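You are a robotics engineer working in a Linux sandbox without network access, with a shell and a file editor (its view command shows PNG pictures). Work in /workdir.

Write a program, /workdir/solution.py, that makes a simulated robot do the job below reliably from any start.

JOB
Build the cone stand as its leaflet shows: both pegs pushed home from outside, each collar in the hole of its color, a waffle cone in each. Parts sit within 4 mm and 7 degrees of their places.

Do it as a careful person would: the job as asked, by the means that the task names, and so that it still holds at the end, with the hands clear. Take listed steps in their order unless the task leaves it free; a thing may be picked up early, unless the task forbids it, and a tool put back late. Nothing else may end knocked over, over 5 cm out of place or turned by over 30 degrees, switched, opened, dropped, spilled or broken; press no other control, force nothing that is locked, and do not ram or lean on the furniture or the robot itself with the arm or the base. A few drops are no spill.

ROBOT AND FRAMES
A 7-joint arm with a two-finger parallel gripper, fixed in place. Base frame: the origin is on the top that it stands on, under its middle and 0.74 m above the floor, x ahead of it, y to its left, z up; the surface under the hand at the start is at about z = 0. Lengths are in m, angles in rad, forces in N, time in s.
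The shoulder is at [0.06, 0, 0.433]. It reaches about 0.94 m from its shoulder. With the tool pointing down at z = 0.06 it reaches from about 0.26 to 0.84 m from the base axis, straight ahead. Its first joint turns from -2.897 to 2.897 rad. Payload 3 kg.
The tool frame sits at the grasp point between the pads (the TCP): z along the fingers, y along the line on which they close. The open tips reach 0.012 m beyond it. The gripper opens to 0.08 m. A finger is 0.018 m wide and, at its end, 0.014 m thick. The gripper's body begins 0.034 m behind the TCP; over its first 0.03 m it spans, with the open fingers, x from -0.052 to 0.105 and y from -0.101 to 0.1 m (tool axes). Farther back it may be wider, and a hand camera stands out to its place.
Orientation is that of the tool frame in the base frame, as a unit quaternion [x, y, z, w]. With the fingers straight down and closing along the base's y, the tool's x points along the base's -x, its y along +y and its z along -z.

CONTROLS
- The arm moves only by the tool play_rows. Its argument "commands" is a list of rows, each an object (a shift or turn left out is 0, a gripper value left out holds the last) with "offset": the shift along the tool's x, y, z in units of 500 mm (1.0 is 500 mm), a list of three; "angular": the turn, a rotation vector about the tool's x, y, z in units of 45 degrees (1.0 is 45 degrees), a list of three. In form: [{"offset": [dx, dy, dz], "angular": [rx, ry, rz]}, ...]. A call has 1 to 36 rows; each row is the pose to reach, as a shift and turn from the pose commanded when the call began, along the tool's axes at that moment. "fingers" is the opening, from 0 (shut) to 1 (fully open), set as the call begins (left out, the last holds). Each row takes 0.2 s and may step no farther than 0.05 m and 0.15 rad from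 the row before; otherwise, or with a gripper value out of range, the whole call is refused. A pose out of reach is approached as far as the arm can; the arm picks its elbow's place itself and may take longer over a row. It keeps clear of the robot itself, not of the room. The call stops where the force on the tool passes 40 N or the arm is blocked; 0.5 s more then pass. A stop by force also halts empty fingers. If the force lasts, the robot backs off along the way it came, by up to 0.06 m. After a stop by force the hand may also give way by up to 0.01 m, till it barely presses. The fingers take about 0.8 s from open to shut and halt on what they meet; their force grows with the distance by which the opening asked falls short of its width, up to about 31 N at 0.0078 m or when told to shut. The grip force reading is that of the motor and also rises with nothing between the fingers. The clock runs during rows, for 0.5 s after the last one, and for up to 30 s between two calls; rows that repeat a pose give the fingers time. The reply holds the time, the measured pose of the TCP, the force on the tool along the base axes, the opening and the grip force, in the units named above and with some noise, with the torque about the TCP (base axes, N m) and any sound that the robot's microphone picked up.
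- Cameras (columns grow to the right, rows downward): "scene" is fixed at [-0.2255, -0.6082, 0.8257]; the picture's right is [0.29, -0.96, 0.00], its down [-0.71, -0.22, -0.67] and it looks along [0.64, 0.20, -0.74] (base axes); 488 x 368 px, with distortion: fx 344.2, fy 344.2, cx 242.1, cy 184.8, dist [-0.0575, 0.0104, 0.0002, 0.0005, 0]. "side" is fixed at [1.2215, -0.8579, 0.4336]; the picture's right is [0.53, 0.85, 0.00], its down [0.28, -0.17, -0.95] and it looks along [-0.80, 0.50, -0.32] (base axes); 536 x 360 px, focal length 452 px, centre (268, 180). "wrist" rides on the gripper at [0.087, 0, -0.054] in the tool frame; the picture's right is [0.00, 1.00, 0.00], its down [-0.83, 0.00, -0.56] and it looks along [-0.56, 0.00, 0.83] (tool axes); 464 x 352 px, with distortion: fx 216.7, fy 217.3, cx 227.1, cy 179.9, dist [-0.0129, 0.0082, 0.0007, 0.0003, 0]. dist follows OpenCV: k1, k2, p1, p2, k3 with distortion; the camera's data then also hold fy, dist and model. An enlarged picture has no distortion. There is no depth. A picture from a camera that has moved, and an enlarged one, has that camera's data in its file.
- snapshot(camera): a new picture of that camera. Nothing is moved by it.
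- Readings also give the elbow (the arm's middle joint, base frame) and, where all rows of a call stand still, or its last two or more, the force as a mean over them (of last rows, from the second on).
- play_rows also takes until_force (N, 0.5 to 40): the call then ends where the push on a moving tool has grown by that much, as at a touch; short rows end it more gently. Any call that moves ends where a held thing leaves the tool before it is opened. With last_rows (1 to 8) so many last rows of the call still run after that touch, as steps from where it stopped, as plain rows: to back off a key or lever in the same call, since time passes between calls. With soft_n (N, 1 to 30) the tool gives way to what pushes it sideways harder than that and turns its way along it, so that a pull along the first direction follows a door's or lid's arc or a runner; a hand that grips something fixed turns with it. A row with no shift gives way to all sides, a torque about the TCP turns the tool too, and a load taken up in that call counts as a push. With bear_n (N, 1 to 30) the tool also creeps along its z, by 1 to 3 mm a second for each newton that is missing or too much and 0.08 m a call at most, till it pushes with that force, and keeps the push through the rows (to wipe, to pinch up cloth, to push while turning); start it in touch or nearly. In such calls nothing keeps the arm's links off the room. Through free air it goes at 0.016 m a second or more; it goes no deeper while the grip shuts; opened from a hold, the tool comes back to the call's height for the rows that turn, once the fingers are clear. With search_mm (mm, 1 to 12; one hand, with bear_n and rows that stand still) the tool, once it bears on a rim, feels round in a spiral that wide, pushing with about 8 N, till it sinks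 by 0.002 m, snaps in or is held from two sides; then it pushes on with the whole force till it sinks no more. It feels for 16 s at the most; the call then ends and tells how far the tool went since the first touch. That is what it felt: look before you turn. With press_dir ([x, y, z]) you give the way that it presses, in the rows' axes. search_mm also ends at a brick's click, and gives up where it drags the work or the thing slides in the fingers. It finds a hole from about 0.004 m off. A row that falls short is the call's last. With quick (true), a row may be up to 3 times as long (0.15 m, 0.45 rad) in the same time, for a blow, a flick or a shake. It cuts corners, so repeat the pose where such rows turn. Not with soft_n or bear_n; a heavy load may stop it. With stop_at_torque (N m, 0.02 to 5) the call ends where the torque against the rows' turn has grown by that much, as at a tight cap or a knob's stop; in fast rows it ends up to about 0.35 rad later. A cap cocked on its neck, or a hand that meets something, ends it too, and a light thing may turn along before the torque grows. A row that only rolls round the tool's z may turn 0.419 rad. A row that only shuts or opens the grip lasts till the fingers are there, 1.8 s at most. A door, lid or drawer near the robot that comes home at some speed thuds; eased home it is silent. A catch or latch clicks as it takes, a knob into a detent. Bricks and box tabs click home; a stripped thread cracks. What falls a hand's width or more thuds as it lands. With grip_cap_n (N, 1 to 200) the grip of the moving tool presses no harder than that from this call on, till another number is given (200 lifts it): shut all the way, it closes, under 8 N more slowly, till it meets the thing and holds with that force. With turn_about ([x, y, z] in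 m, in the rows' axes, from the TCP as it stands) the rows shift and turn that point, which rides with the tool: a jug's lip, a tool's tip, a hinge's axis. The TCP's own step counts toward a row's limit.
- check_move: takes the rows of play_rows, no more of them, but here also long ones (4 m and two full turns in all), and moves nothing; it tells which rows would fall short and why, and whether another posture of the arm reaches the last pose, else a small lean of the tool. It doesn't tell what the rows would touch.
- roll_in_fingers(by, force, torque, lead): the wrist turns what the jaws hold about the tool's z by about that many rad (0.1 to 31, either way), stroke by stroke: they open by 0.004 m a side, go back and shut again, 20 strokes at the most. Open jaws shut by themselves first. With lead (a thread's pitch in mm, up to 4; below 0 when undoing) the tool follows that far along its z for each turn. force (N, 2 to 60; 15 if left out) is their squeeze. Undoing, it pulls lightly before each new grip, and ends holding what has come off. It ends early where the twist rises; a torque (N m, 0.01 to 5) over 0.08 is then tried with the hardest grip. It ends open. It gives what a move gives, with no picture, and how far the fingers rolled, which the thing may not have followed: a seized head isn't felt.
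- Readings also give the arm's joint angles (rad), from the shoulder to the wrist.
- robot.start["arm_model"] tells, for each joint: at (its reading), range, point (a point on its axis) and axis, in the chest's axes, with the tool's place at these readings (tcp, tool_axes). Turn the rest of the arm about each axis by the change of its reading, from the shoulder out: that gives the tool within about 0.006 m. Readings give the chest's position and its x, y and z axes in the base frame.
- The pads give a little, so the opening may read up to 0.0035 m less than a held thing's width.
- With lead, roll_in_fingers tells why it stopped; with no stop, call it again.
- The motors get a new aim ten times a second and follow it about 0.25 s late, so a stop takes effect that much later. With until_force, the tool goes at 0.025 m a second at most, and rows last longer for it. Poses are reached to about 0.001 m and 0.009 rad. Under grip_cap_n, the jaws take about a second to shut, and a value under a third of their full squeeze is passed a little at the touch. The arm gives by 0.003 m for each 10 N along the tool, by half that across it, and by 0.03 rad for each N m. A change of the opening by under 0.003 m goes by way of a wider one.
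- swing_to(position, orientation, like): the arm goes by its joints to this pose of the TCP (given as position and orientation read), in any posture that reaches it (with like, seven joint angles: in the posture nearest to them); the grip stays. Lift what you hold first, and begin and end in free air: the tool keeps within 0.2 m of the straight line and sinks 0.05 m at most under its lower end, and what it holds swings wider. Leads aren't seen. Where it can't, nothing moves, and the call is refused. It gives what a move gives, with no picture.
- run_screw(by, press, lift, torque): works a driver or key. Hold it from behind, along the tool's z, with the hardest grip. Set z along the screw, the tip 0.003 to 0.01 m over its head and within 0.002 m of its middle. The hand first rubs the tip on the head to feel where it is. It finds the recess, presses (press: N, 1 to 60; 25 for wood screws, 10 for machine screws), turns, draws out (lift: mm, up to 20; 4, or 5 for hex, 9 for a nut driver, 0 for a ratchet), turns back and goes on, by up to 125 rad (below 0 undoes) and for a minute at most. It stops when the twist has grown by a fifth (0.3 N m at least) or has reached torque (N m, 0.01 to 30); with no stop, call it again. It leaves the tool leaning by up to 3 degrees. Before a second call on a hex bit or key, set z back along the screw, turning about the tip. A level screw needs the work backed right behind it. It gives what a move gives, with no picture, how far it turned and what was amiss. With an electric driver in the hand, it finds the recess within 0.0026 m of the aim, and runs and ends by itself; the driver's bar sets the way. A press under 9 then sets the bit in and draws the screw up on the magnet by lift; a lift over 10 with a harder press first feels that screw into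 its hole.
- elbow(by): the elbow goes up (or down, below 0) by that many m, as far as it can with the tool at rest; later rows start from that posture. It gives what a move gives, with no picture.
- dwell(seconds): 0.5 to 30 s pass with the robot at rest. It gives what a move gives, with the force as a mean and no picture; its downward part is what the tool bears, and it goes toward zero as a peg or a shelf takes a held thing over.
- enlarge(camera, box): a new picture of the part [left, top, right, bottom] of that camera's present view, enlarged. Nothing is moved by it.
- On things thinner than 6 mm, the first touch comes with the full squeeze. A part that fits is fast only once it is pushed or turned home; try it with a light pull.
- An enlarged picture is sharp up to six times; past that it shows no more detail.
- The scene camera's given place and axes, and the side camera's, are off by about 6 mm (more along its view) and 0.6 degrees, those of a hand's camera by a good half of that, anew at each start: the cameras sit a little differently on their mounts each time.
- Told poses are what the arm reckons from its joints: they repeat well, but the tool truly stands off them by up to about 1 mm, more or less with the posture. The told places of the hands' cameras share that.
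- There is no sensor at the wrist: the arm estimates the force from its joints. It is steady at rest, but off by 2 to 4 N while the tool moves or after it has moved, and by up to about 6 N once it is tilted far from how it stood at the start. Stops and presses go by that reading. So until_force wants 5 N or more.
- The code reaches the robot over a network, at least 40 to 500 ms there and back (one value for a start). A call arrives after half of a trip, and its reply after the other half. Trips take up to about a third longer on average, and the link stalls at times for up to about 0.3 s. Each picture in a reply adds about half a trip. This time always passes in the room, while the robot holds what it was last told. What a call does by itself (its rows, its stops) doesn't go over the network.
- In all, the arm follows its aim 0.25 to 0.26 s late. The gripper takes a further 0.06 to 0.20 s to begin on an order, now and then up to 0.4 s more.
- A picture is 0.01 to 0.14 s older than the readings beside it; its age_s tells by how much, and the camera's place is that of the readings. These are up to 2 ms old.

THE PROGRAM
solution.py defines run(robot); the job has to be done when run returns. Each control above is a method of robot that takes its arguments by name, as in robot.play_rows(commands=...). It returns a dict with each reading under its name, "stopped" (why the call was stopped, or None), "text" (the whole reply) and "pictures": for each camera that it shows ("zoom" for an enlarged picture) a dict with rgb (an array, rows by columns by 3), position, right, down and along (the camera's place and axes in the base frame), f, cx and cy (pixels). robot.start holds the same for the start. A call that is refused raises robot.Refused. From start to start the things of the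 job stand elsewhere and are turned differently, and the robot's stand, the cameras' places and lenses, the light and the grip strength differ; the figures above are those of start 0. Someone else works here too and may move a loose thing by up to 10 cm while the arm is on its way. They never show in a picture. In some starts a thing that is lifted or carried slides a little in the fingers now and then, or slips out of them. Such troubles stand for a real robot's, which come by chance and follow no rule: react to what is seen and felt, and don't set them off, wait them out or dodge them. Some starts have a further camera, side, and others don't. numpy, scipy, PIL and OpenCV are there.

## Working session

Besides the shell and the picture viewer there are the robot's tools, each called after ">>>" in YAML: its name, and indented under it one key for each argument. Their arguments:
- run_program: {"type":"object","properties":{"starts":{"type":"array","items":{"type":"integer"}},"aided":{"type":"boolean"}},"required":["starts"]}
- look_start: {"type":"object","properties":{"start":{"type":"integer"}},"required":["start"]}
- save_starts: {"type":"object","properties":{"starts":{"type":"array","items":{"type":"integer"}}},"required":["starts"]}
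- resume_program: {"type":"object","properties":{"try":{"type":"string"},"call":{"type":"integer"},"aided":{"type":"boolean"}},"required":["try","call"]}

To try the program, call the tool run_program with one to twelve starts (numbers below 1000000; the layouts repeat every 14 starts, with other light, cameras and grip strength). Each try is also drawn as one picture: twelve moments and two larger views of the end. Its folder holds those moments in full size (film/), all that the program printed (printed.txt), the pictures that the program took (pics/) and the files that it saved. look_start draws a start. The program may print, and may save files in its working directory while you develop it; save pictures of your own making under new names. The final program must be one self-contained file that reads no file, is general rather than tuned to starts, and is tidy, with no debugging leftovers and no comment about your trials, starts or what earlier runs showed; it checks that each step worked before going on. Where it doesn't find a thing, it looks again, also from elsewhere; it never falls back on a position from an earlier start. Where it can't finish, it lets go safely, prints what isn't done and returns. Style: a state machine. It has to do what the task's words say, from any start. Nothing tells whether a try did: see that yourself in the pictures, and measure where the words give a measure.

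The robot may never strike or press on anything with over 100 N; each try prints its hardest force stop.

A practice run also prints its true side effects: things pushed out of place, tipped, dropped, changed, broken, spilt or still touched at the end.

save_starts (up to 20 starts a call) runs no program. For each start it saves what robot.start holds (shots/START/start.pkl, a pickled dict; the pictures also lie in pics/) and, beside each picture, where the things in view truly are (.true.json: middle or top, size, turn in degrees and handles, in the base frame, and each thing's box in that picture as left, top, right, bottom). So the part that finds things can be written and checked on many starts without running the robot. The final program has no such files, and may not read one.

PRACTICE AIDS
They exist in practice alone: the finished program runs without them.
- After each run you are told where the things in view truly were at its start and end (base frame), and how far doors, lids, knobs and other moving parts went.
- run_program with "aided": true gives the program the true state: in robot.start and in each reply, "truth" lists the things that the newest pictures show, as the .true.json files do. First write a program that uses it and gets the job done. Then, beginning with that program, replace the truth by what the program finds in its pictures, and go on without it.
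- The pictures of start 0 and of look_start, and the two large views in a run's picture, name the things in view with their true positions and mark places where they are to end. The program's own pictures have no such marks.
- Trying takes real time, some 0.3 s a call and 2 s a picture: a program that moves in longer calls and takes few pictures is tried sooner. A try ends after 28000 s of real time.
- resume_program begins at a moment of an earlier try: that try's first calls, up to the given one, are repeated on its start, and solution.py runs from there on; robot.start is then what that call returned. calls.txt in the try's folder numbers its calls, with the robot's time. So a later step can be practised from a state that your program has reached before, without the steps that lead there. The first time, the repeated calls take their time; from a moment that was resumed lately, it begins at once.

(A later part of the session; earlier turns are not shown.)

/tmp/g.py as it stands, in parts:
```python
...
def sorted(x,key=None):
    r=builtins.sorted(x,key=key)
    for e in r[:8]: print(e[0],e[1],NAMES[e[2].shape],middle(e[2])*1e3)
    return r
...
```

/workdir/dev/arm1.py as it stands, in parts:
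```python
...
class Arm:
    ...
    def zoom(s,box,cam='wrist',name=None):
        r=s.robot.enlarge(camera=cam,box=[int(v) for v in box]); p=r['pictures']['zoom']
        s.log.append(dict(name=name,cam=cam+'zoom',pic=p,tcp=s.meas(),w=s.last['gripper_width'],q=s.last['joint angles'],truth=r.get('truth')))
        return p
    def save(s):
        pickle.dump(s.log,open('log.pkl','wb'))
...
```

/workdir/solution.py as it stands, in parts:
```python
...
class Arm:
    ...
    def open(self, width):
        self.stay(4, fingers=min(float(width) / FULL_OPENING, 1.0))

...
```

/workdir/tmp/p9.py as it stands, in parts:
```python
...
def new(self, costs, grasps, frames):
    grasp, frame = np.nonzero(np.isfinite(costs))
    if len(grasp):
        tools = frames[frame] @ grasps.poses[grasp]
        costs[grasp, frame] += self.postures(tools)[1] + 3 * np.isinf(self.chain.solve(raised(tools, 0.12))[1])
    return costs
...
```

>>> run_program:
  starts: [80,81,82,83,84,85,86,87,88,89]
  aided: false

```text
start 80: the program ran to its end; ended at 1363 s after 534 calls; force stops 0; side effects: none; picture: runs/040_start80/film.png
truly, at the start (base frame, m): slate foot middle [0.408, -0.335, 0.012], turned -5.0 degrees; drip dish middle [0.047, -0.322, 0.021], turned 0.0 degrees; upright middle [0.007, -0.232, 0.076], turned 0.0 degrees; locking peg middle [0.009, -0.482, 0.019], turned 0.0 degrees; drip dish middle [0.047, -0.407, 0.021], turned 0.0 degrees; upright middle [0.062, -0.232, 0.076], turned 0.0 degrees; locking peg middle [0.075, -0.482, 0.019], turned 180.0 degrees; cone rack middle [0.172, -0.343, 0.022], turned 90.0 degrees; cone collar middle [0.654, -0.467, 0.019], turned 0.0 degrees; waffle cone middle [0.748, -0.467, 0.07], turned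 0.0 degrees; cone collar middle [0.654, -0.383, 0.019], turned 0.0 degrees; waffle cone middle [0.748, -0.383, 0.07], turned 0.0 degrees; cone collar middle [0.654, -0.299, 0.019], turned 0.0 degrees; waffle cone middle [0.748, -0.299, 0.07], turned 0.0 degrees; cone collar middle [0.654, -0.215, 0.019], turned 0.0 degrees; waffle cone middle [0.748, -0.215, 0.07], turned 0.0 degrees
truly, at the end (base frame, m): slate foot middle [0.408, -0.334, 0.012], turned -5.0 degrees; drip dish middle [0.347, -0.328, 0.027], turned -5.0 degrees; upright middle [0.547, -0.346, 0.071], turned -5.0 degrees; locking peg middle [0.549, -0.346, 0.123], turned 175.0 degrees; drip dish middle [0.47, -0.339, 0.027], turned 175.0 degrees; upright middle [0.268, -0.323, 0.071], turned -5.0 degrees; locking peg middle [0.266, -0.323, 0.123], turned -5.0 degrees; cone rack middle [0.408, -0.335, 0.11], turned -5.0 degrees; cone collar middle [0.377, -0.332, 0.115], turned -13.0 degrees; waffle cone middle [0.5, -0.342, 0.103], turned 97.0 degrees; cone collar middle [0.501, -0.342, 0.115], turned -14.0 degrees; waffle cone middle [0.377, -0.332, 0.103], turned 152.0 degrees; cone collar middle [0.315, -0.327, 0.115], turned 4.0 degrees; waffle cone middle [0.315, -0.327, 0.103], turned 108.0 degrees; cone collar middle [0.44, -0.337, 0.115], turned -15.0 degrees; waffle cone middle [0.44, -0.337, 0.103], turned -132.0 degrees
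insert: the left dish did not go in
lift: the part for the cone in the purple collar did not come along
The cone stand is built.

start 81: the program ran to its end; ended at 1219 s after 501 calls; force stops 0; side effects: none; picture: runs/040_start81/film.png
truly, at the start (base frame, m): slate foot middle [0.416, -0.334, 0.012], turned 1.0 degrees; drip dish middle [0.047, -0.322, 0.021], turned 0.0 degrees; upright middle [0.007, -0.232, 0.076], turned 0.0 degrees; locking peg middle [0.009, -0.482, 0.019], turned 0.0 degrees; drip dish middle [0.047, -0.407, 0.021], turned 0.0 degrees; upright middle [0.062, -0.232, 0.076], turned 0.0 degrees; locking peg middle [0.075, -0.482, 0.019], turned 180.0 degrees; cone rack middle [0.172, -0.343, 0.022], turned 90.0 degrees; cone collar middle [0.654, -0.467, 0.019], turned 0.0 degrees; waffle cone middle [0.748, -0.467, 0.07], turned 0.0 degrees; cone collar middle [0.654, -0.383, 0.019], turned 0.0 degrees; waffle cone middle [0.748, -0.383, 0.07], turned 0.0 degrees; cone collar middle [0.654, -0.299, 0.019], turned 0.0 degrees; waffle cone middle [0.748, -0.299, 0.07], turned 0.0 degrees; cone collar middle [0.654, -0.215, 0.019], turned 0.0 degrees; waffle cone middle [0.748, -0.215, 0.07], turned 0.0 degrees
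truly, at the end (base frame, m): slate foot middle [0.416, -0.334, 0.012], turned 1.0 degrees; drip dish middle [0.354, -0.335, 0.027], turned 1.0 degrees; upright middle [0.556, -0.331, 0.071], turned 1.0 degrees; locking peg middle [0.558, -0.332, 0.123], turned -179.0 degrees; drip dish middle [0.477, -0.332, 0.027], turned -178.0 degrees; upright middle [0.276, -0.338, 0.071], turned 1.0 degrees; locking peg middle [0.274, -0.338, 0.123], turned 1.0 degrees; cone rack middle [0.416, -0.335, 0.11], turned 1.0 degrees; cone collar middle [0.385, -0.336, 0.115], turned -7.0 degrees; waffle cone middle [0.509, -0.332, 0.103], turned 114.0 degrees; cone collar middle [0.509, -0.332, 0.115], turned 1.0 degrees; waffle cone middle [0.385, -0.336, 0.103], turned 82.0 degrees; cone collar middle [0.323, -0.338, 0.115], turned 9.0 degrees; waffle cone middle [0.323, -0.338, 0.103], turned 114.0 degrees; cone collar middle [0.448, -0.334, 0.115], turned 6.0 degrees; waffle cone middle [0.448, -0.334, 0.103], turned -140.0 degrees
The cone stand is built.

start 82: the program ran to its end; ended at 1390 s after 547 calls; force stops 0; side effects: none; picture: runs/040_start82/film.png
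truly, at the start (base frame, m): slate foot middle [0.452, -0.332, 0.012], turned -9.0 degrees; drip dish middle [0.094, -0.322, 0.021], turned -2.0 degrees; upright middle [0.057, -0.231, 0.076], turned -2.0 degrees; locking peg middle [0.051, -0.481, 0.019], turned -2.0 degrees; drip dish middle [0.092, -0.407, 0.021], turned -2.0 degrees; upright middle [0.112, -0.233, 0.076], turned -2.0 degrees; locking peg middle [0.117, -0.483, 0.019], turned 178.0 degrees; cone rack middle [0.219, -0.347, 0.022], turned 88.0 degrees; cone collar middle [0.704, -0.467, 0.019], turned 0.0 degrees; waffle cone middle [0.798, -0.467, 0.07], turned 0.0 degrees; cone collar middle [0.704, -0.383, 0.019], turned 0.0 degrees; waffle cone middle [0.798, -0.383, 0.07], turned 0.0 degrees; cone collar middle [0.704, -0.299, 0.019], turned 0.0 degrees; waffle cone middle [0.798, -0.299, 0.07], turned 0.0 degrees; cone collar middle [0.704, -0.215, 0.019], turned 0.0 degrees; waffle cone middle [0.798, -0.215, 0.07], turned 0.0 degrees
truly, at the end (base frame, m): slate foot middle [0.451, -0.332, 0.012], turned -9.0 degrees; drip dish middle [0.391, -0.322, 0.027], turned -8.0 degrees; upright middle [0.59, -0.353, 0.071], turned -9.0 degrees; locking peg middle [0.593, -0.354, 0.123], turned 171.0 degrees; drip dish middle [0.512, -0.34, 0.027], turned -8.0 degrees; upright middle [0.313, -0.311, 0.071], turned -9.0 degrees; locking peg middle [0.311, -0.311, 0.123], turned -9.0 degrees; cone rack middle [0.452, -0.333, 0.11], turned -9.0 degrees; cone collar middle [0.421, -0.329, 0.115], turned -38.0 degrees; waffle cone middle [0.544, -0.348, 0.103], turned 90.0 degrees; cone collar middle [0.545, -0.348, 0.115], turned -15.0 degrees; waffle cone middle [0.421, -0.329, 0.103],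 turned 93.0 degrees; cone collar middle [0.36, -0.32, 0.115], turned 16.0 degrees; waffle cone middle [0.36, -0.32, 0.103], turned 118.0 degrees; cone collar middle [0.483, -0.338, 0.115], turned 21.0 degrees; waffle cone middle [0.483, -0.338, 0.103], turned -177.0 degrees
pick: the fingers did not close on the part for the right dish
carry: the arm was stopped (stopped in row 13: the held thing left the tool; the commanded pose is now the measured one)
The cone stand is built.

start 83: the program ran to its end; ended at 1192 s after 497 calls; force stops 0; side effects: none; picture: runs/040_start83/film.png
truly, at the start (base frame, m): slate foot middle [0.459, -0.332, 0.012], turned -6.0 degrees; drip dish middle [0.095, -0.307, 0.021], turned -4.0 degrees; upright middle [0.061, -0.215, 0.076], turned -4.0 degrees; locking peg middle [0.047, -0.464, 0.019], turned -4.0 degrees; drip dish middle [0.09, -0.392, 0.021], turned -4.0 degrees; upright middle [0.116, -0.218, 0.076], turned -4.0 degrees; locking peg middle [0.113, -0.469, 0.019], turned 176.0 degrees; cone rack middle [0.219, -0.336, 0.022], turned 86.0 degrees; cone collar middle [0.704, -0.467, 0.019], turned 0.0 degrees; waffle cone middle [0.798, -0.467, 0.07], turned 0.0 degrees; cone collar middle [0.704, -0.383, 0.019], turned 0.0 degrees; waffle cone middle [0.798, -0.383, 0.07], turned 0.0 degrees; cone collar middle [0.704, -0.299, 0.019], turned 0.0 degrees; waffle cone middle [0.798, -0.299, 0.07], turned 0.0 degrees; cone collar middle [0.704, -0.215, 0.019], turned 0.0 degrees; waffle cone middle [0.798, -0.215, 0.07], turned 0.0 degrees
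truly, at the end (base frame, m): slate foot middle [0.459, -0.332, 0.012], turned -6.0 degrees; drip dish middle [0.398, -0.325, 0.027], turned -5.0 degrees; upright middle [0.598, -0.345, 0.071], turned -6.0 degrees; locking peg middle [0.602, -0.345, 0.123], turned 174.0 degrees; drip dish middle [0.52, -0.339, 0.027], turned 174.0 degrees; upright middle [0.319, -0.317, 0.071], turned -6.0 degrees; locking peg middle [0.316, -0.317, 0.123], turned -6.0 degrees; cone rack middle [0.459, -0.331, 0.11], turned -6.0 degrees; cone collar middle [0.428, -0.328, 0.115], turned -14.0 degrees; waffle cone middle [0.552, -0.341, 0.103], turned 106.0 degrees; cone collar middle [0.552, -0.341, 0.115], turned -16.0 degrees; waffle cone middle [0.428, -0.328, 0.103], turned 93.0 degrees; cone collar middle [0.367, -0.322, 0.115], turned 15.0 degrees; waffle cone middle [0.367, -0.322, 0.103], turned 46.0 degrees; cone collar middle [0.489, -0.334, 0.115], turned -6.0 degrees; waffle cone middle [0.489, -0.334, 0.103], turned -152.0 degrees
The cone stand is built.

start 84: the program ran to its end; ended at 1370 s after 546 calls; force stops 0; side effects: none; picture: runs/040_start84/film.png
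truly, at the start (base frame, m): slate foot middle [0.467, -0.29, 0.012], turned 0.0 degrees; drip dish middle [0.097, -0.322, 0.021], turned 0.0 degrees; upright middle [0.057, -0.232, 0.076], turned 0.0 degrees; locking peg middle [0.059, -0.482, 0.019], turned 0.0 degrees; drip dish middle [0.097, -0.407, 0.021], turned 0.0 degrees; upright middle [0.112, -0.232, 0.076], turned 0.0 degrees; locking peg middle [0.125, -0.482, 0.019], turned 180.0 degrees; cone rack middle [0.222, -0.343, 0.022], turned 90.0 degrees; cone collar middle [0.704, -0.467, 0.019], turned 0.0 degrees; waffle cone middle [0.798, -0.467, 0.07], turned 0.0 degrees; cone collar middle [0.704, -0.383, 0.019], turned 0.0 degrees; waffle cone middle [0.798, -0.383, 0.07], turned 0.0 degrees; cone collar middle [0.704, -0.299, 0.019], turned 0.0 degrees; waffle cone middle [0.798, -0.299, 0.07], turned 0.0 degrees; cone collar middle [0.704, -0.215, 0.019], turned 0.0 degrees; waffle cone middle [0.798, -0.215, 0.07], turned 0.0 degrees
truly, at the end (base frame, m): slate foot middle [0.467, -0.29, 0.012], turned 0.0 degrees; drip dish middle [0.406, -0.289, 0.027], turned 0.0 degrees; upright middle [0.607, -0.29, 0.071], turned 0.0 degrees; locking peg middle [0.61, -0.29, 0.123], turned -180.0 degrees; drip dish middle [0.529, -0.289, 0.027], turned -179.0 degrees; upright middle [0.327, -0.29, 0.071], turned 0.0 degrees; locking peg middle [0.325, -0.29, 0.123], turned 0.0 degrees; cone rack middle [0.467, -0.29, 0.11], turned 0.0 degrees; cone collar middle [0.436, -0.291, 0.115], turned -6.0 degrees; waffle cone middle [0.559, -0.29, 0.103], turned 98.0 degrees; cone collar middle [0.559, -0.29, 0.115], turned 10.0 degrees; waffle cone middle [0.498, -0.291, 0.103], turned 114.0 degrees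; cone collar middle [0.375, -0.291, 0.115], turned -154.0 degrees; waffle cone middle [0.375, -0.291, 0.103], turned 114.0 degrees; cone collar middle [0.498, -0.291, 0.115], turned 119.0 degrees; waffle cone middle [0.436, -0.291, 0.103], turned -174.0 degrees
The cone stand is built.

start 85: the program ran to its end; ended at 1550 s after 525 calls; force stops 0; side effects: none; picture: runs/040_start85/film.png
truly, at the start (base frame, m): slate foot middle [0.412, -0.293, 0.012], turned -5.0 degrees; drip dish middle [0.044, -0.325, 0.021], turned 3.0 degrees; upright middle [-0.001, -0.237, 0.076], turned 3.0 degrees; locking peg middle [0.015, -0.487, 0.019], turned 3.0 degrees; drip dish middle [0.049, -0.41, 0.021], turned 3.0 degrees; upright middle [0.054, -0.234, 0.076], turned 3.0 degrees; locking peg middle [0.082, -0.483, 0.019], turned -177.0 degrees; cone rack middle [0.17, -0.338, 0.022], turned 93.0 degrees; cone collar middle [0.654, -0.467, 0.019], turned 0.0 degrees; waffle cone middle [0.748, -0.467, 0.07], turned 0.0 degrees; cone collar middle [0.654, -0.383, 0.019], turned 0.0 degrees; waffle cone middle [0.748, -0.383, 0.07], turned 0.0 degrees; cone collar middle [0.654, -0.299, 0.019], turned 0.0 degrees; waffle cone middle [0.748, -0.299, 0.07], turned 0.0 degrees; cone collar middle [0.654, -0.215, 0.019], turned 0.0 degrees; waffle cone middle [0.748, -0.215, 0.07], turned 0.0 degrees
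truly, at the end (base frame, m): slate foot middle [0.412, -0.293, 0.012], turned -5.0 degrees; drip dish middle [0.351, -0.287, 0.027], turned -5.0 degrees; upright middle [0.551, -0.305, 0.071], turned -5.0 degrees; locking peg middle [0.553, -0.306, 0.123], turned 175.0 degrees; drip dish middle [0.473, -0.299, 0.027], turned 174.0 degrees; upright middle [0.272, -0.282, 0.071], turned -5.0 degrees; locking peg middle [0.269, -0.281, 0.123], turned -5.0 degrees; cone rack middle [0.411, -0.294, 0.11], turned -5.0 degrees; cone collar middle [0.38, -0.291, 0.115], turned -14.0 degrees; waffle cone middle [0.504, -0.303, 0.103], turned 138.0 degrees; cone collar middle [0.504, -0.303, 0.115], turned 4.0 degrees; waffle cone middle [0.443, -0.297, 0.103], turned 107.0 degrees; cone collar middle [0.318, -0.287, 0.115], turned -161.0 degrees; waffle cone middle [0.318, -0.287, 0.103], turned 112.0 degrees; cone collar middle [0.443, -0.297, 0.115], turned 107.0 degrees; waffle cone middle [0.38, -0.291, 0.103], turned -164.0 degrees
pick: the fingers did not close on the part for the right peg
The cone stand is built.

start 86: the program ran to its end; ended at 1450 s after 573 calls; force stops 0; side effects: none; picture: runs/040_start86/film.png
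truly, at the start (base frame, m): slate foot middle [0.404, -0.312, 0.012], turned 4.0 degrees; drip dish middle [0.053, -0.318, 0.021], turned 0.0 degrees; upright middle [0.013, -0.228, 0.076], turned 0.0 degrees; locking peg middle [0.014, -0.478, 0.019], turned 0.0 degrees; drip dish middle [0.052, -0.403, 0.021], turned 0.0 degrees; upright middle [0.068, -0.228, 0.076], turned 0.0 degrees; locking peg middle [0.08, -0.478, 0.019], turned 180.0 degrees; cone rack middle [0.178, -0.339, 0.022], turned 90.0 degrees; cone collar middle [0.654, -0.467, 0.019], turned 0.0 degrees; waffle cone middle [0.748, -0.467, 0.07], turned 0.0 degrees; cone collar middle [0.654, -0.383, 0.019], turned 0.0 degrees; waffle cone middle [0.748, -0.383, 0.07], turned 0.0 degrees; cone collar middle [0.654, -0.299, 0.019], turned 0.0 degrees; waffle cone middle [0.748, -0.299, 0.07], turned 0.0 degrees; cone collar middle [0.654, -0.215, 0.019], turned 0.0 degrees; waffle cone middle [0.748, -0.215, 0.07], turned 0.0 degrees
truly, at the end (base frame, m): slate foot middle [0.407, -0.314, 0.012], turned 5.0 degrees; drip dish middle [0.345, -0.319, 0.027], turned 6.0 degrees; upright middle [0.546, -0.301, 0.071], turned 5.0 degrees; locking peg middle [0.548, -0.301, 0.123], turned -175.0 degrees; drip dish middle [0.469, -0.309, 0.027], turned -175.0 degrees; upright middle [0.268, -0.326, 0.071], turned 5.0 degrees; locking peg middle [0.265, -0.327, 0.123], turned 5.0 degrees; cone rack middle [0.407, -0.314, 0.11], turned 5.0 degrees; cone collar middle [0.376, -0.317, 0.115], turned 2.0 degrees; waffle cone middle [0.5, -0.306, 0.103], turned 109.0 degrees; cone collar middle [0.499, -0.307, 0.115], turned -1.0 degrees; waffle cone middle [0.376, -0.317, 0.103], turned 103.0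 degrees; cone collar middle [0.314, -0.322, 0.115], turned 23.0 degrees; waffle cone middle [0.314, -0.322, 0.103], turned -123.0 degrees; cone collar middle [0.439, -0.311, 0.115], turned 19.0 degrees; waffle cone middle [0.439, -0.311, 0.103], turned -120.0 degrees
carry: the arm was stopped (stopped in row 31: the held thing left the tool; the commanded pose is now the measured one)
carry: the arm was stopped (stopped in row 8: the held thing left the tool; the commanded pose is now the measured one)
carry: the arm was stopped (stopped in row 11: the held thing left the tool; the commanded pose is now the measured one)
The cone stand is built.

start 87: the program ran to its end; ended at 1641 s after 586 calls; force stops 0; side effects: none; picture: runs/040_start87/film.png
truly, at the start (base frame, m): slate foot middle [0.461, -0.31, 0.012], turned 6.0 degrees; drip dish middle [0.093, -0.315, 0.021], turned 2.0 degrees; upright middle [0.051, -0.226, 0.076], turned 2.0 degrees; locking peg middle [0.059, -0.476, 0.019], turned 2.0 degrees; drip dish middle [0.095, -0.4, 0.021], turned 2.0 degrees; upright middle [0.106, -0.224, 0.076], turned 2.0 degrees; locking peg middle [0.126, -0.474, 0.019], turned -178.0 degrees; cone rack middle [0.219, -0.332, 0.022], turned 92.0 degrees; cone collar middle [0.706, -0.462, 0.019], turned 0.0 degrees; waffle cone middle [0.8, -0.462, 0.07], turned 0.0 degrees; cone collar middle [0.706, -0.378, 0.019], turned 0.0 degrees; waffle cone middle [0.8, -0.378, 0.07], turned 0.0 degrees; cone collar middle [0.707, -0.294, 0.019], turned 0.0 degrees; waffle cone middle [0.801, -0.294, 0.07], turned 0.0 degrees; cone collar middle [0.708, -0.21, 0.019], turned 0.0 degrees; waffle cone middle [0.802, -0.21, 0.07], turned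 0.0 degrees
truly, at the end (base frame, m): slate foot middle [0.464, -0.309, 0.012], turned 6.0 degrees; drip dish middle [0.403, -0.314, 0.027], turned 6.0 degrees; upright middle [0.603, -0.295, 0.071], turned 6.0 degrees; locking peg middle [0.605, -0.295, 0.123], turned -174.0 degrees; drip dish middle [0.524, -0.302, 0.027], turned -174.0 degrees; upright middle [0.324, -0.323, 0.071], turned 6.0 degrees; locking peg middle [0.322, -0.324, 0.123], turned 6.0 degrees; cone rack middle [0.464, -0.309, 0.11], turned 6.0 degrees; cone collar middle [0.433, -0.313, 0.115], turned 150.0 degrees; waffle cone middle [0.557, -0.3, 0.103], turned 104.0 degrees; cone collar middle [0.557, -0.3, 0.115], turned 10.0 degrees; waffle cone middle [0.433, -0.313, 0.103], turned 117.0 degrees; cone collar middle [0.371, -0.319, 0.115], turned -166.0 degrees; waffle cone middle [0.371, -0.319, 0.103], turned 104.0 degrees; cone collar middle [0.495, -0.306, 0.115], turned 17.0 degrees; waffle cone middle [0.495, -0.306, 0.103], turned -155.0 degrees
pick: the fingers did not close on the part for the pink collar
The cone stand is built.

start 88: the program ran to its end; ended at 1550 s after 602 calls; force stops 0; side effects: none; picture: runs/040_start88/film.png
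truly, at the start (base frame, m): slate foot middle [0.408, -0.298, 0.012], turned 11.0 degrees; drip dish middle [0.047, -0.303, 0.021], turned 0.0 degrees; upright middle [0.007, -0.213, 0.076], turned 0.0 degrees; locking peg middle [0.008, -0.463, 0.019], turned 0.0 degrees; drip dish middle [0.046, -0.388, 0.021], turned 0.0 degrees; upright middle [0.062, -0.213, 0.076], turned 0.0 degrees; locking peg middle [0.074, -0.463, 0.019], turned 180.0 degrees; cone rack middle [0.171, -0.324, 0.022], turned 90.0 degrees; cone collar middle [0.654, -0.467, 0.019], turned 0.0 degrees; waffle cone middle [0.748, -0.467, 0.07], turned 0.0 degrees; cone collar middle [0.654, -0.383, 0.019], turned 0.0 degrees; waffle cone middle [0.748, -0.383, 0.07], turned 0.0 degrees; cone collar middle [0.654, -0.299, 0.019], turned 0.0 degrees; waffle cone middle [0.748, -0.299, 0.07], turned 0.0 degrees; cone collar middle [0.654, -0.215, 0.019], turned 0.0 degrees; waffle cone middle [0.748, -0.215, 0.07], turned 0.0 degrees
truly, at the end (base frame, m): slate foot middle [0.408, -0.298, 0.012], turned 11.0 degrees; drip dish middle [0.347, -0.309, 0.027], turned 11.0 degrees; upright middle [0.545, -0.272, 0.071], turned 11.0 degrees; locking peg middle [0.548, -0.271, 0.123], turned -169.0 degrees; drip dish middle [0.469, -0.287, 0.027], turned -169.0 degrees; upright middle [0.271, -0.325, 0.071], turned 11.0 degrees; locking peg middle [0.269, -0.325, 0.123], turned 11.0 degrees; cone rack middle [0.408, -0.299, 0.11], turned 11.0 degrees; cone collar middle [0.377, -0.304, 0.115], turned -12.0 degrees; waffle cone middle [0.499, -0.281, 0.102], turned 55.0 degrees; cone collar middle [0.499, -0.281, 0.115], turned 1.0 degrees; waffle cone middle [0.377, -0.304, 0.103], turned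 -162.0 degrees; cone collar middle [0.317, -0.316, 0.115], turned -34.0 degrees; waffle cone middle [0.317, -0.316, 0.103], turned 111.0 degrees; cone collar middle [0.439, -0.293, 0.115], turned 29.0 degrees; waffle cone middle [0.439, -0.293, 0.102], turned 171.0 degrees
lift: the part for the cone in the black collar did not come along
lift: the part for the cone in the blue collar did not come along
The cone stand is built.

start 89: the program ran to its end; ended at 1775 s after 614 calls; force stops 0; side effects: none; picture: runs/040_start89/film.png
truly, at the start (base frame, m): slate foot middle [0.449, -0.309, 0.012], turned -6.0 degrees; drip dish middle [0.097, -0.322, 0.021], turned 0.0 degrees; upright middle [0.057, -0.232, 0.076], turned 0.0 degrees; locking peg middle [0.059, -0.482, 0.019], turned 0.0 degrees; drip dish middle [0.097, -0.407, 0.021], turned 0.0 degrees; upright middle [0.112, -0.232, 0.076], turned 0.0 degrees; locking peg middle [0.125, -0.482, 0.019], turned 180.0 degrees; cone rack middle [0.222, -0.343, 0.022], turned 90.0 degrees; cone collar middle [0.704, -0.467, 0.019], turned 0.0 degrees; waffle cone middle [0.798, -0.467, 0.07], turned 0.0 degrees; cone collar middle [0.704, -0.383, 0.019], turned 0.0 degrees; waffle cone middle [0.798, -0.383, 0.07], turned 0.0 degrees; cone collar middle [0.704, -0.299, 0.019], turned 0.0 degrees; waffle cone middle [0.798, -0.299, 0.07], turned 0.0 degrees; cone collar middle [0.704, -0.215, 0.019], turned 0.0 degrees; waffle cone middle [0.798, -0.215, 0.07], turned 0.0 degrees
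truly, at the end (base frame, m): slate foot middle [0.447, -0.309, 0.012], turned -6.0 degrees; drip dish middle [0.385, -0.303, 0.027], turned -6.0 degrees; upright middle [0.586, -0.323, 0.071], turned -6.0 degrees; locking peg middle [0.589, -0.323, 0.123], turned 174.0 degrees; drip dish middle [0.509, -0.316, 0.027], turned 173.0 degrees; upright middle [0.308, -0.294, 0.071], turned -6.0 degrees; locking peg middle [0.305, -0.294, 0.123], turned -6.0 degrees; cone rack middle [0.446, -0.309, 0.11], turned -6.0 degrees; cone collar middle [0.415, -0.306, 0.115], turned -13.0 degrees; waffle cone middle [0.477, -0.312, 0.103], turned 106.0 degrees; cone collar middle [0.539, -0.319, 0.115], turned 0.0 degrees; waffle cone middle [0.415, -0.306, 0.103], turned 34.0 degrees; cone collar middle [0.354, -0.3, 0.115], turned -30.0 degrees; waffle cone middle [0.354, -0.3, 0.103], turned 146.0 degrees; cone collar middle [0.477, -0.312, 0.115], turned 39.0 degrees; waffle cone middle [0.539, -0.319, 0.103], turned -117.0 degrees
carry: the arm was stopped (stopped in row 16: the held thing left the tool; the commanded pose is now the measured one)
carry: the arm was stopped (stopped in row 16: the held thing left the tool; the commanded pose is now the measured one)
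carry: the place is out of reach
carry: the place is out of reach
carry: the place is out of reach
carry: the arm was stopped (stopped in row 20: the held thing left the tool; the commanded pose is now the measured one)
The cone stand is built.
```

```bash
cd /workdir && wc -l solution.py && python -m py_compile solution.py && ls runs | tail -12 && ls runs/040_start80 && ls runs/040_start80/pics | grep zoom | tail -5
```

```text
2014 solution.py
038_start78
039_start78
040_start80
040_start81
040_start82
040_start83
040_start84
040_start85
040_start86
040_start87
040_start88
040_start89
calls.txt
film
film.png
pics
printed.txt
solution.py
581_zoom.png
583_zoom.json
583_zoom.png
585_zoom.json
585_zoom.png
```

```bash
cd /workdir && cmp solution.py runs/040_start80/solution.py && echo same && python - <<'E'
import glob
from PIL import Image, ImageDraw
for name, starts in (("a", range(80,85)), ("b", range(85,90))):
    W,H=480,360
    M=Image.new("RGB",(W*3,H*5))
    for r,s in enumerate(starts):
        z=sorted(glob.glob(f"runs/040_start{s}/pics/*zoom.png"), key=lambda p:int(p.split('/')[-1].split('_')[0]))
        for c,i in enumerate((-1,-4,-7)):
            im=Image.open(z[i]).convert("RGB").resize((W,H))
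            ImageDraw.Draw(im).text((5,5),f"{s} {z[i].split('/')[-1]}",fill=(255,0,0))
            M.paste(im,(c*W,r*H))
    M.save(f"/tmp/end040_{name}.png")
E
for s in 80 81 82 83 84 85 86 87 88 89; do echo "== $s"; tail -4 runs/040_start$s/printed.txt; done; ls runs/040_start80/film
```

```text
same
== 80
insert: the left dish did not go in
lift: the part for the cone in the purple collar did not come along
The cone stand is built.
== 81
The cone stand is built.
== 82
pick: the fingers did not close on the part for the right dish
carry: the arm was stopped (stopped in row 13: the held thing left the tool; the commanded pose is now the measured one)
The cone stand is built.
== 83
The cone stand is built.
== 84
The cone stand is built.
== 85
pick: the fingers did not close on the part for the right peg
The cone stand is built.
== 86
carry: the arm was stopped (stopped in row 31: the held thing left the tool; the commanded pose is now the measured one)
carry: the arm was stopped (stopped in row 8: the held thing left the tool; the commanded pose is now the measured one)
carry: the arm was stopped (stopped in row 11: the held thing left the tool; the commanded pose is now the measured one)
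The cone stand is built.
== 87
pick: the fingers did not close on the part for the pink collar
The cone stand is built.
== 88
lift: the part for the cone in the black collar did not come along
lift: the part for the cone in the blue collar did not come along
The cone stand is built.
== 89
carry: the place is out of reach
carry: the place is out of reach
carry: the arm was stopped (stopped in row 20: the held thing left the tool; the commanded pose is now the measured one)
The cone stand is built.
00_0s.png
01_65s.png
02_100s.png
03_163s.png
04_241s.png
05_303s.png
06_420s.png
07_527s.png
08_738s.png
09_1056s.png
10_1175s.png
11_1363s.png
```

View /tmp/end040_a.png

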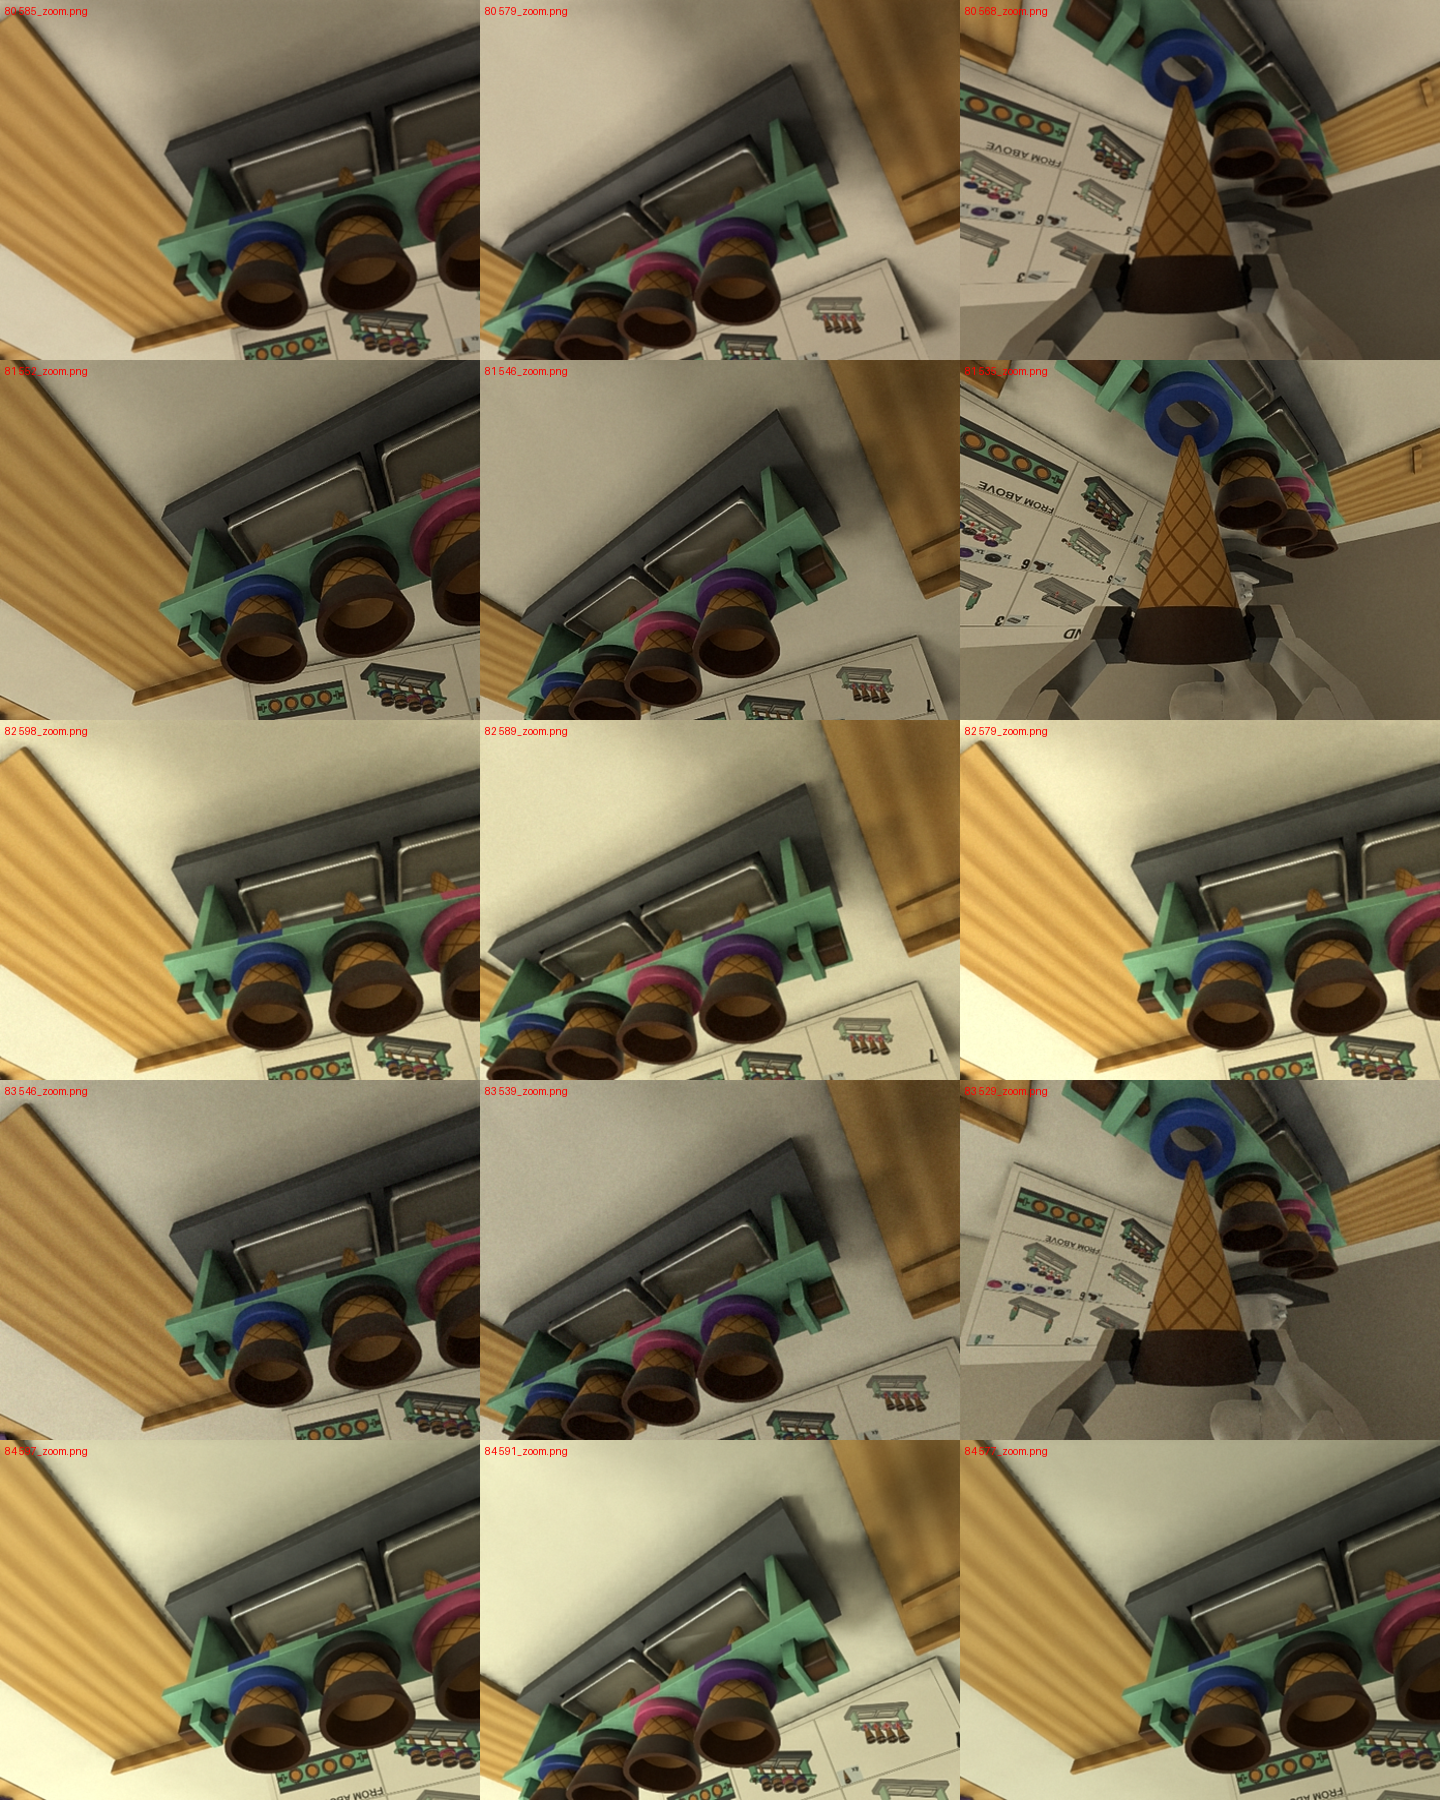

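View /tmp/end040_b.png

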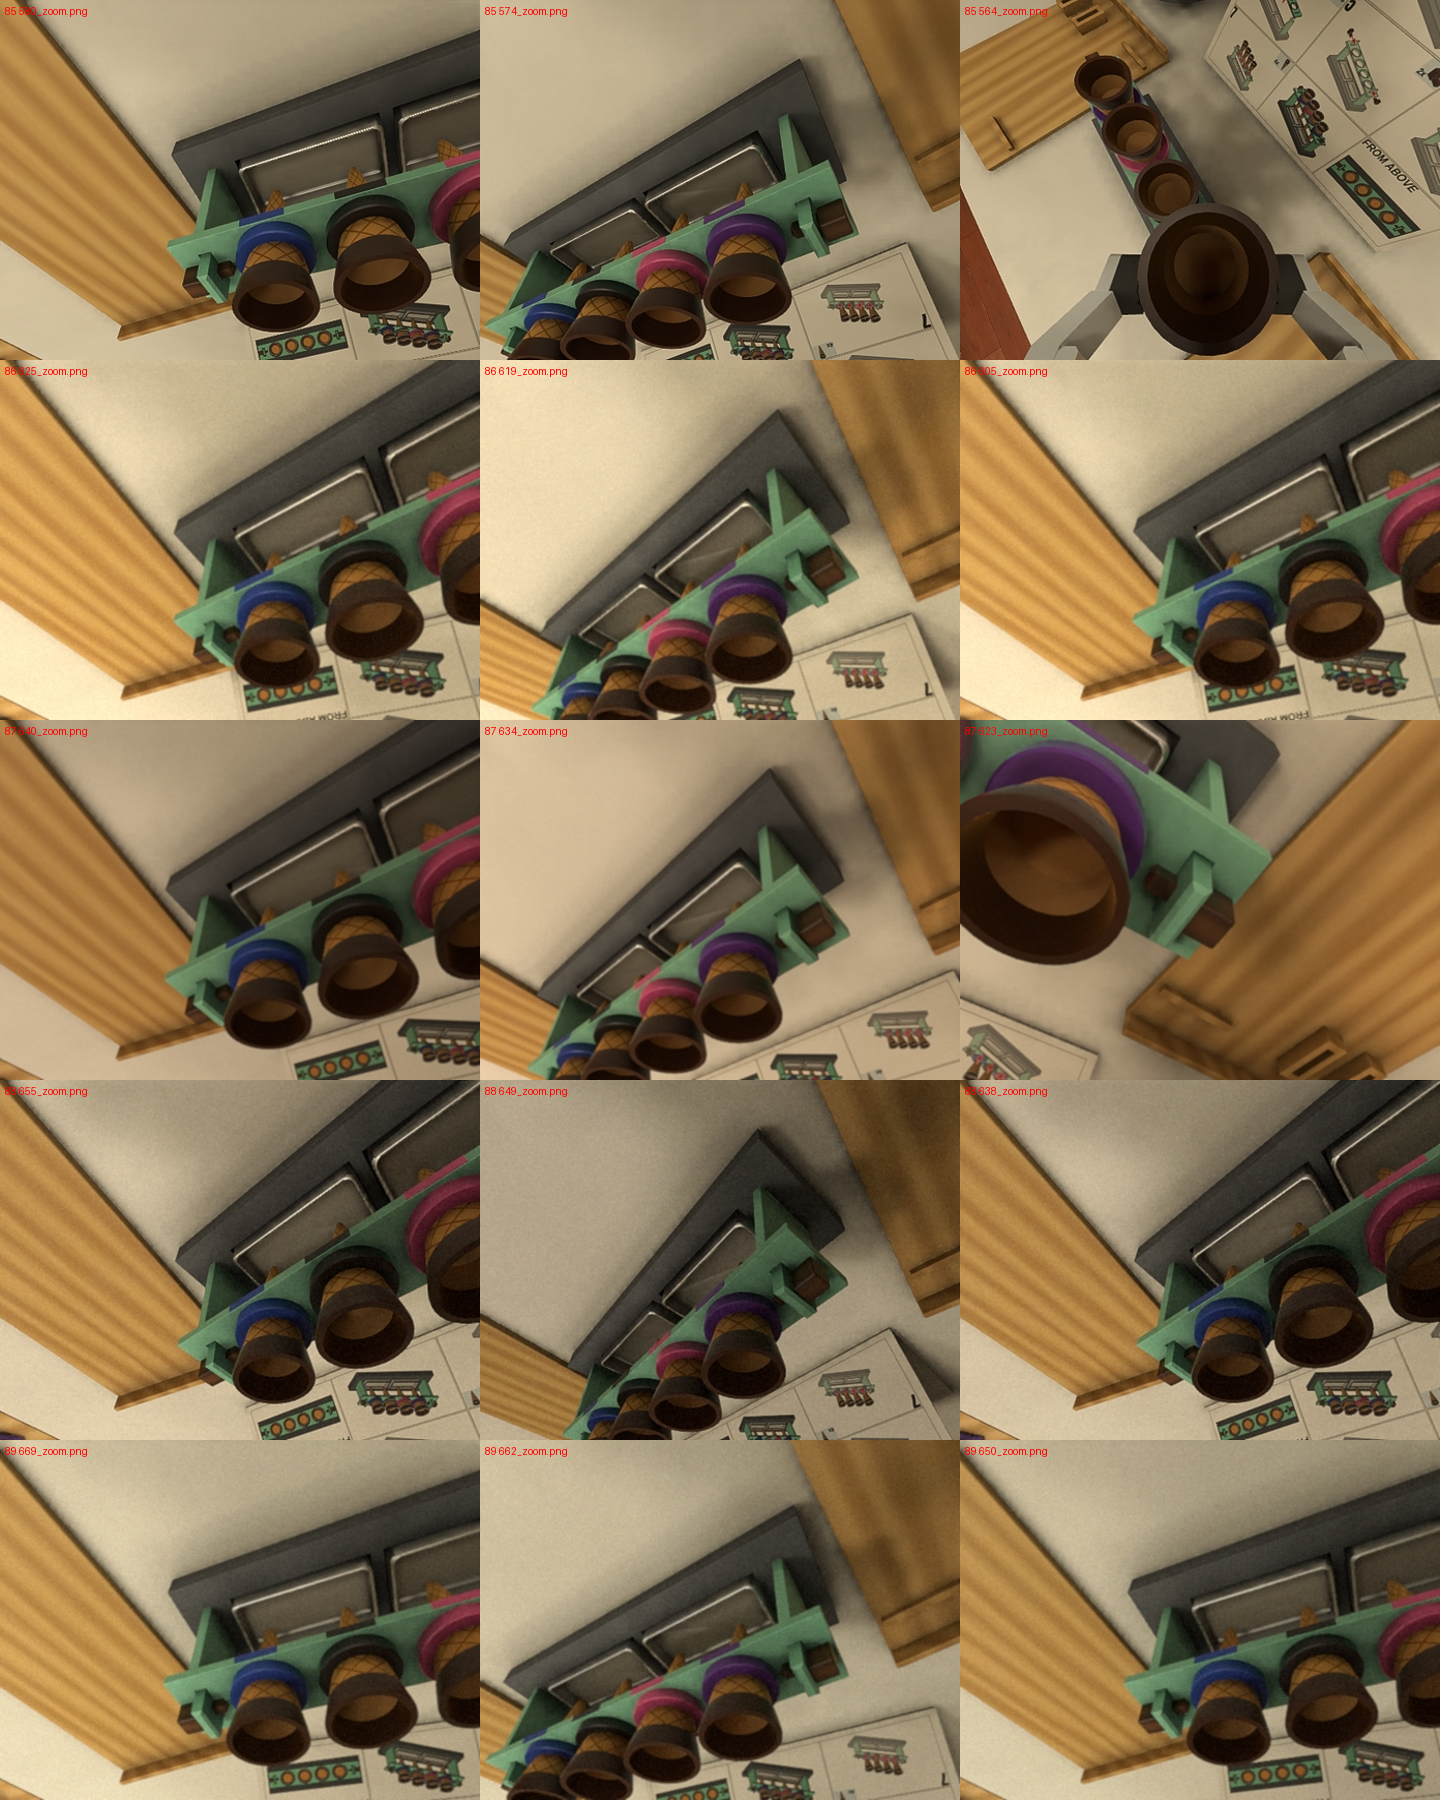

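```bash
cd /workdir && for s in 80 81 82 83 84 85 86 87 88 89; do echo "== $s"; cut -c1-110 runs/040_start$s/printed.txt; done; grep -n -i -E "open\(|pickle|truth|imwrite|start[0-9]" solution.py | head
```

```text
== 80
insert: the left dish did not go in
lift: the part for the cone in the purple collar did not come along
The cone stand is built.
== 81
The cone stand is built.
== 82
pick: the fingers did not close on the part for the right dish
carry: the arm was stopped (stopped in row 13: the held thing left the tool; the commanded pose is now the mea
The cone stand is built.
== 83
The cone stand is built.
== 84
The cone stand is built.
== 85
pick: the fingers did not close on the part for the right peg
The cone stand is built.
== 86
carry: the arm was stopped (stopped in row 31: the held thing left the tool; the commanded pose is now the mea
carry: the arm was stopped (stopped in row 8: the held thing left the tool; the commanded pose is now the meas
carry: the arm was stopped (stopped in row 11: the held thing left the tool; the commanded pose is now the mea
The cone stand is built.
== 87
pick: the fingers did not close on the part for the pink collar
The cone stand is built.
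== 88
lift: the part for the cone in the black collar did not come along
lift: the part for the cone in the blue collar did not come along
The cone stand is built.
== 89
carry: the arm was stopped (stopped in row 16: the held thing left the tool; the commanded pose is now the mea
carry: the arm was stopped (stopped in row 16: the held thing left the tool; the commanded pose is now the mea
carry: the place is out of reach
carry: the place is out of reach
carry: the place is out of reach
carry: the arm was stopped (stopped in row 20: the held thing left the tool; the commanded pose is now the mea
The cone stand is built.
921:    def open(self, width):
1834:            arm.open(self.move.width + SPARE)
1917:        arm.open(arm.width + SPARE)
1942:        self.arm.open(self.move.width + SPARE)
1996:            arm.open(self.move.width + SPARE)
```

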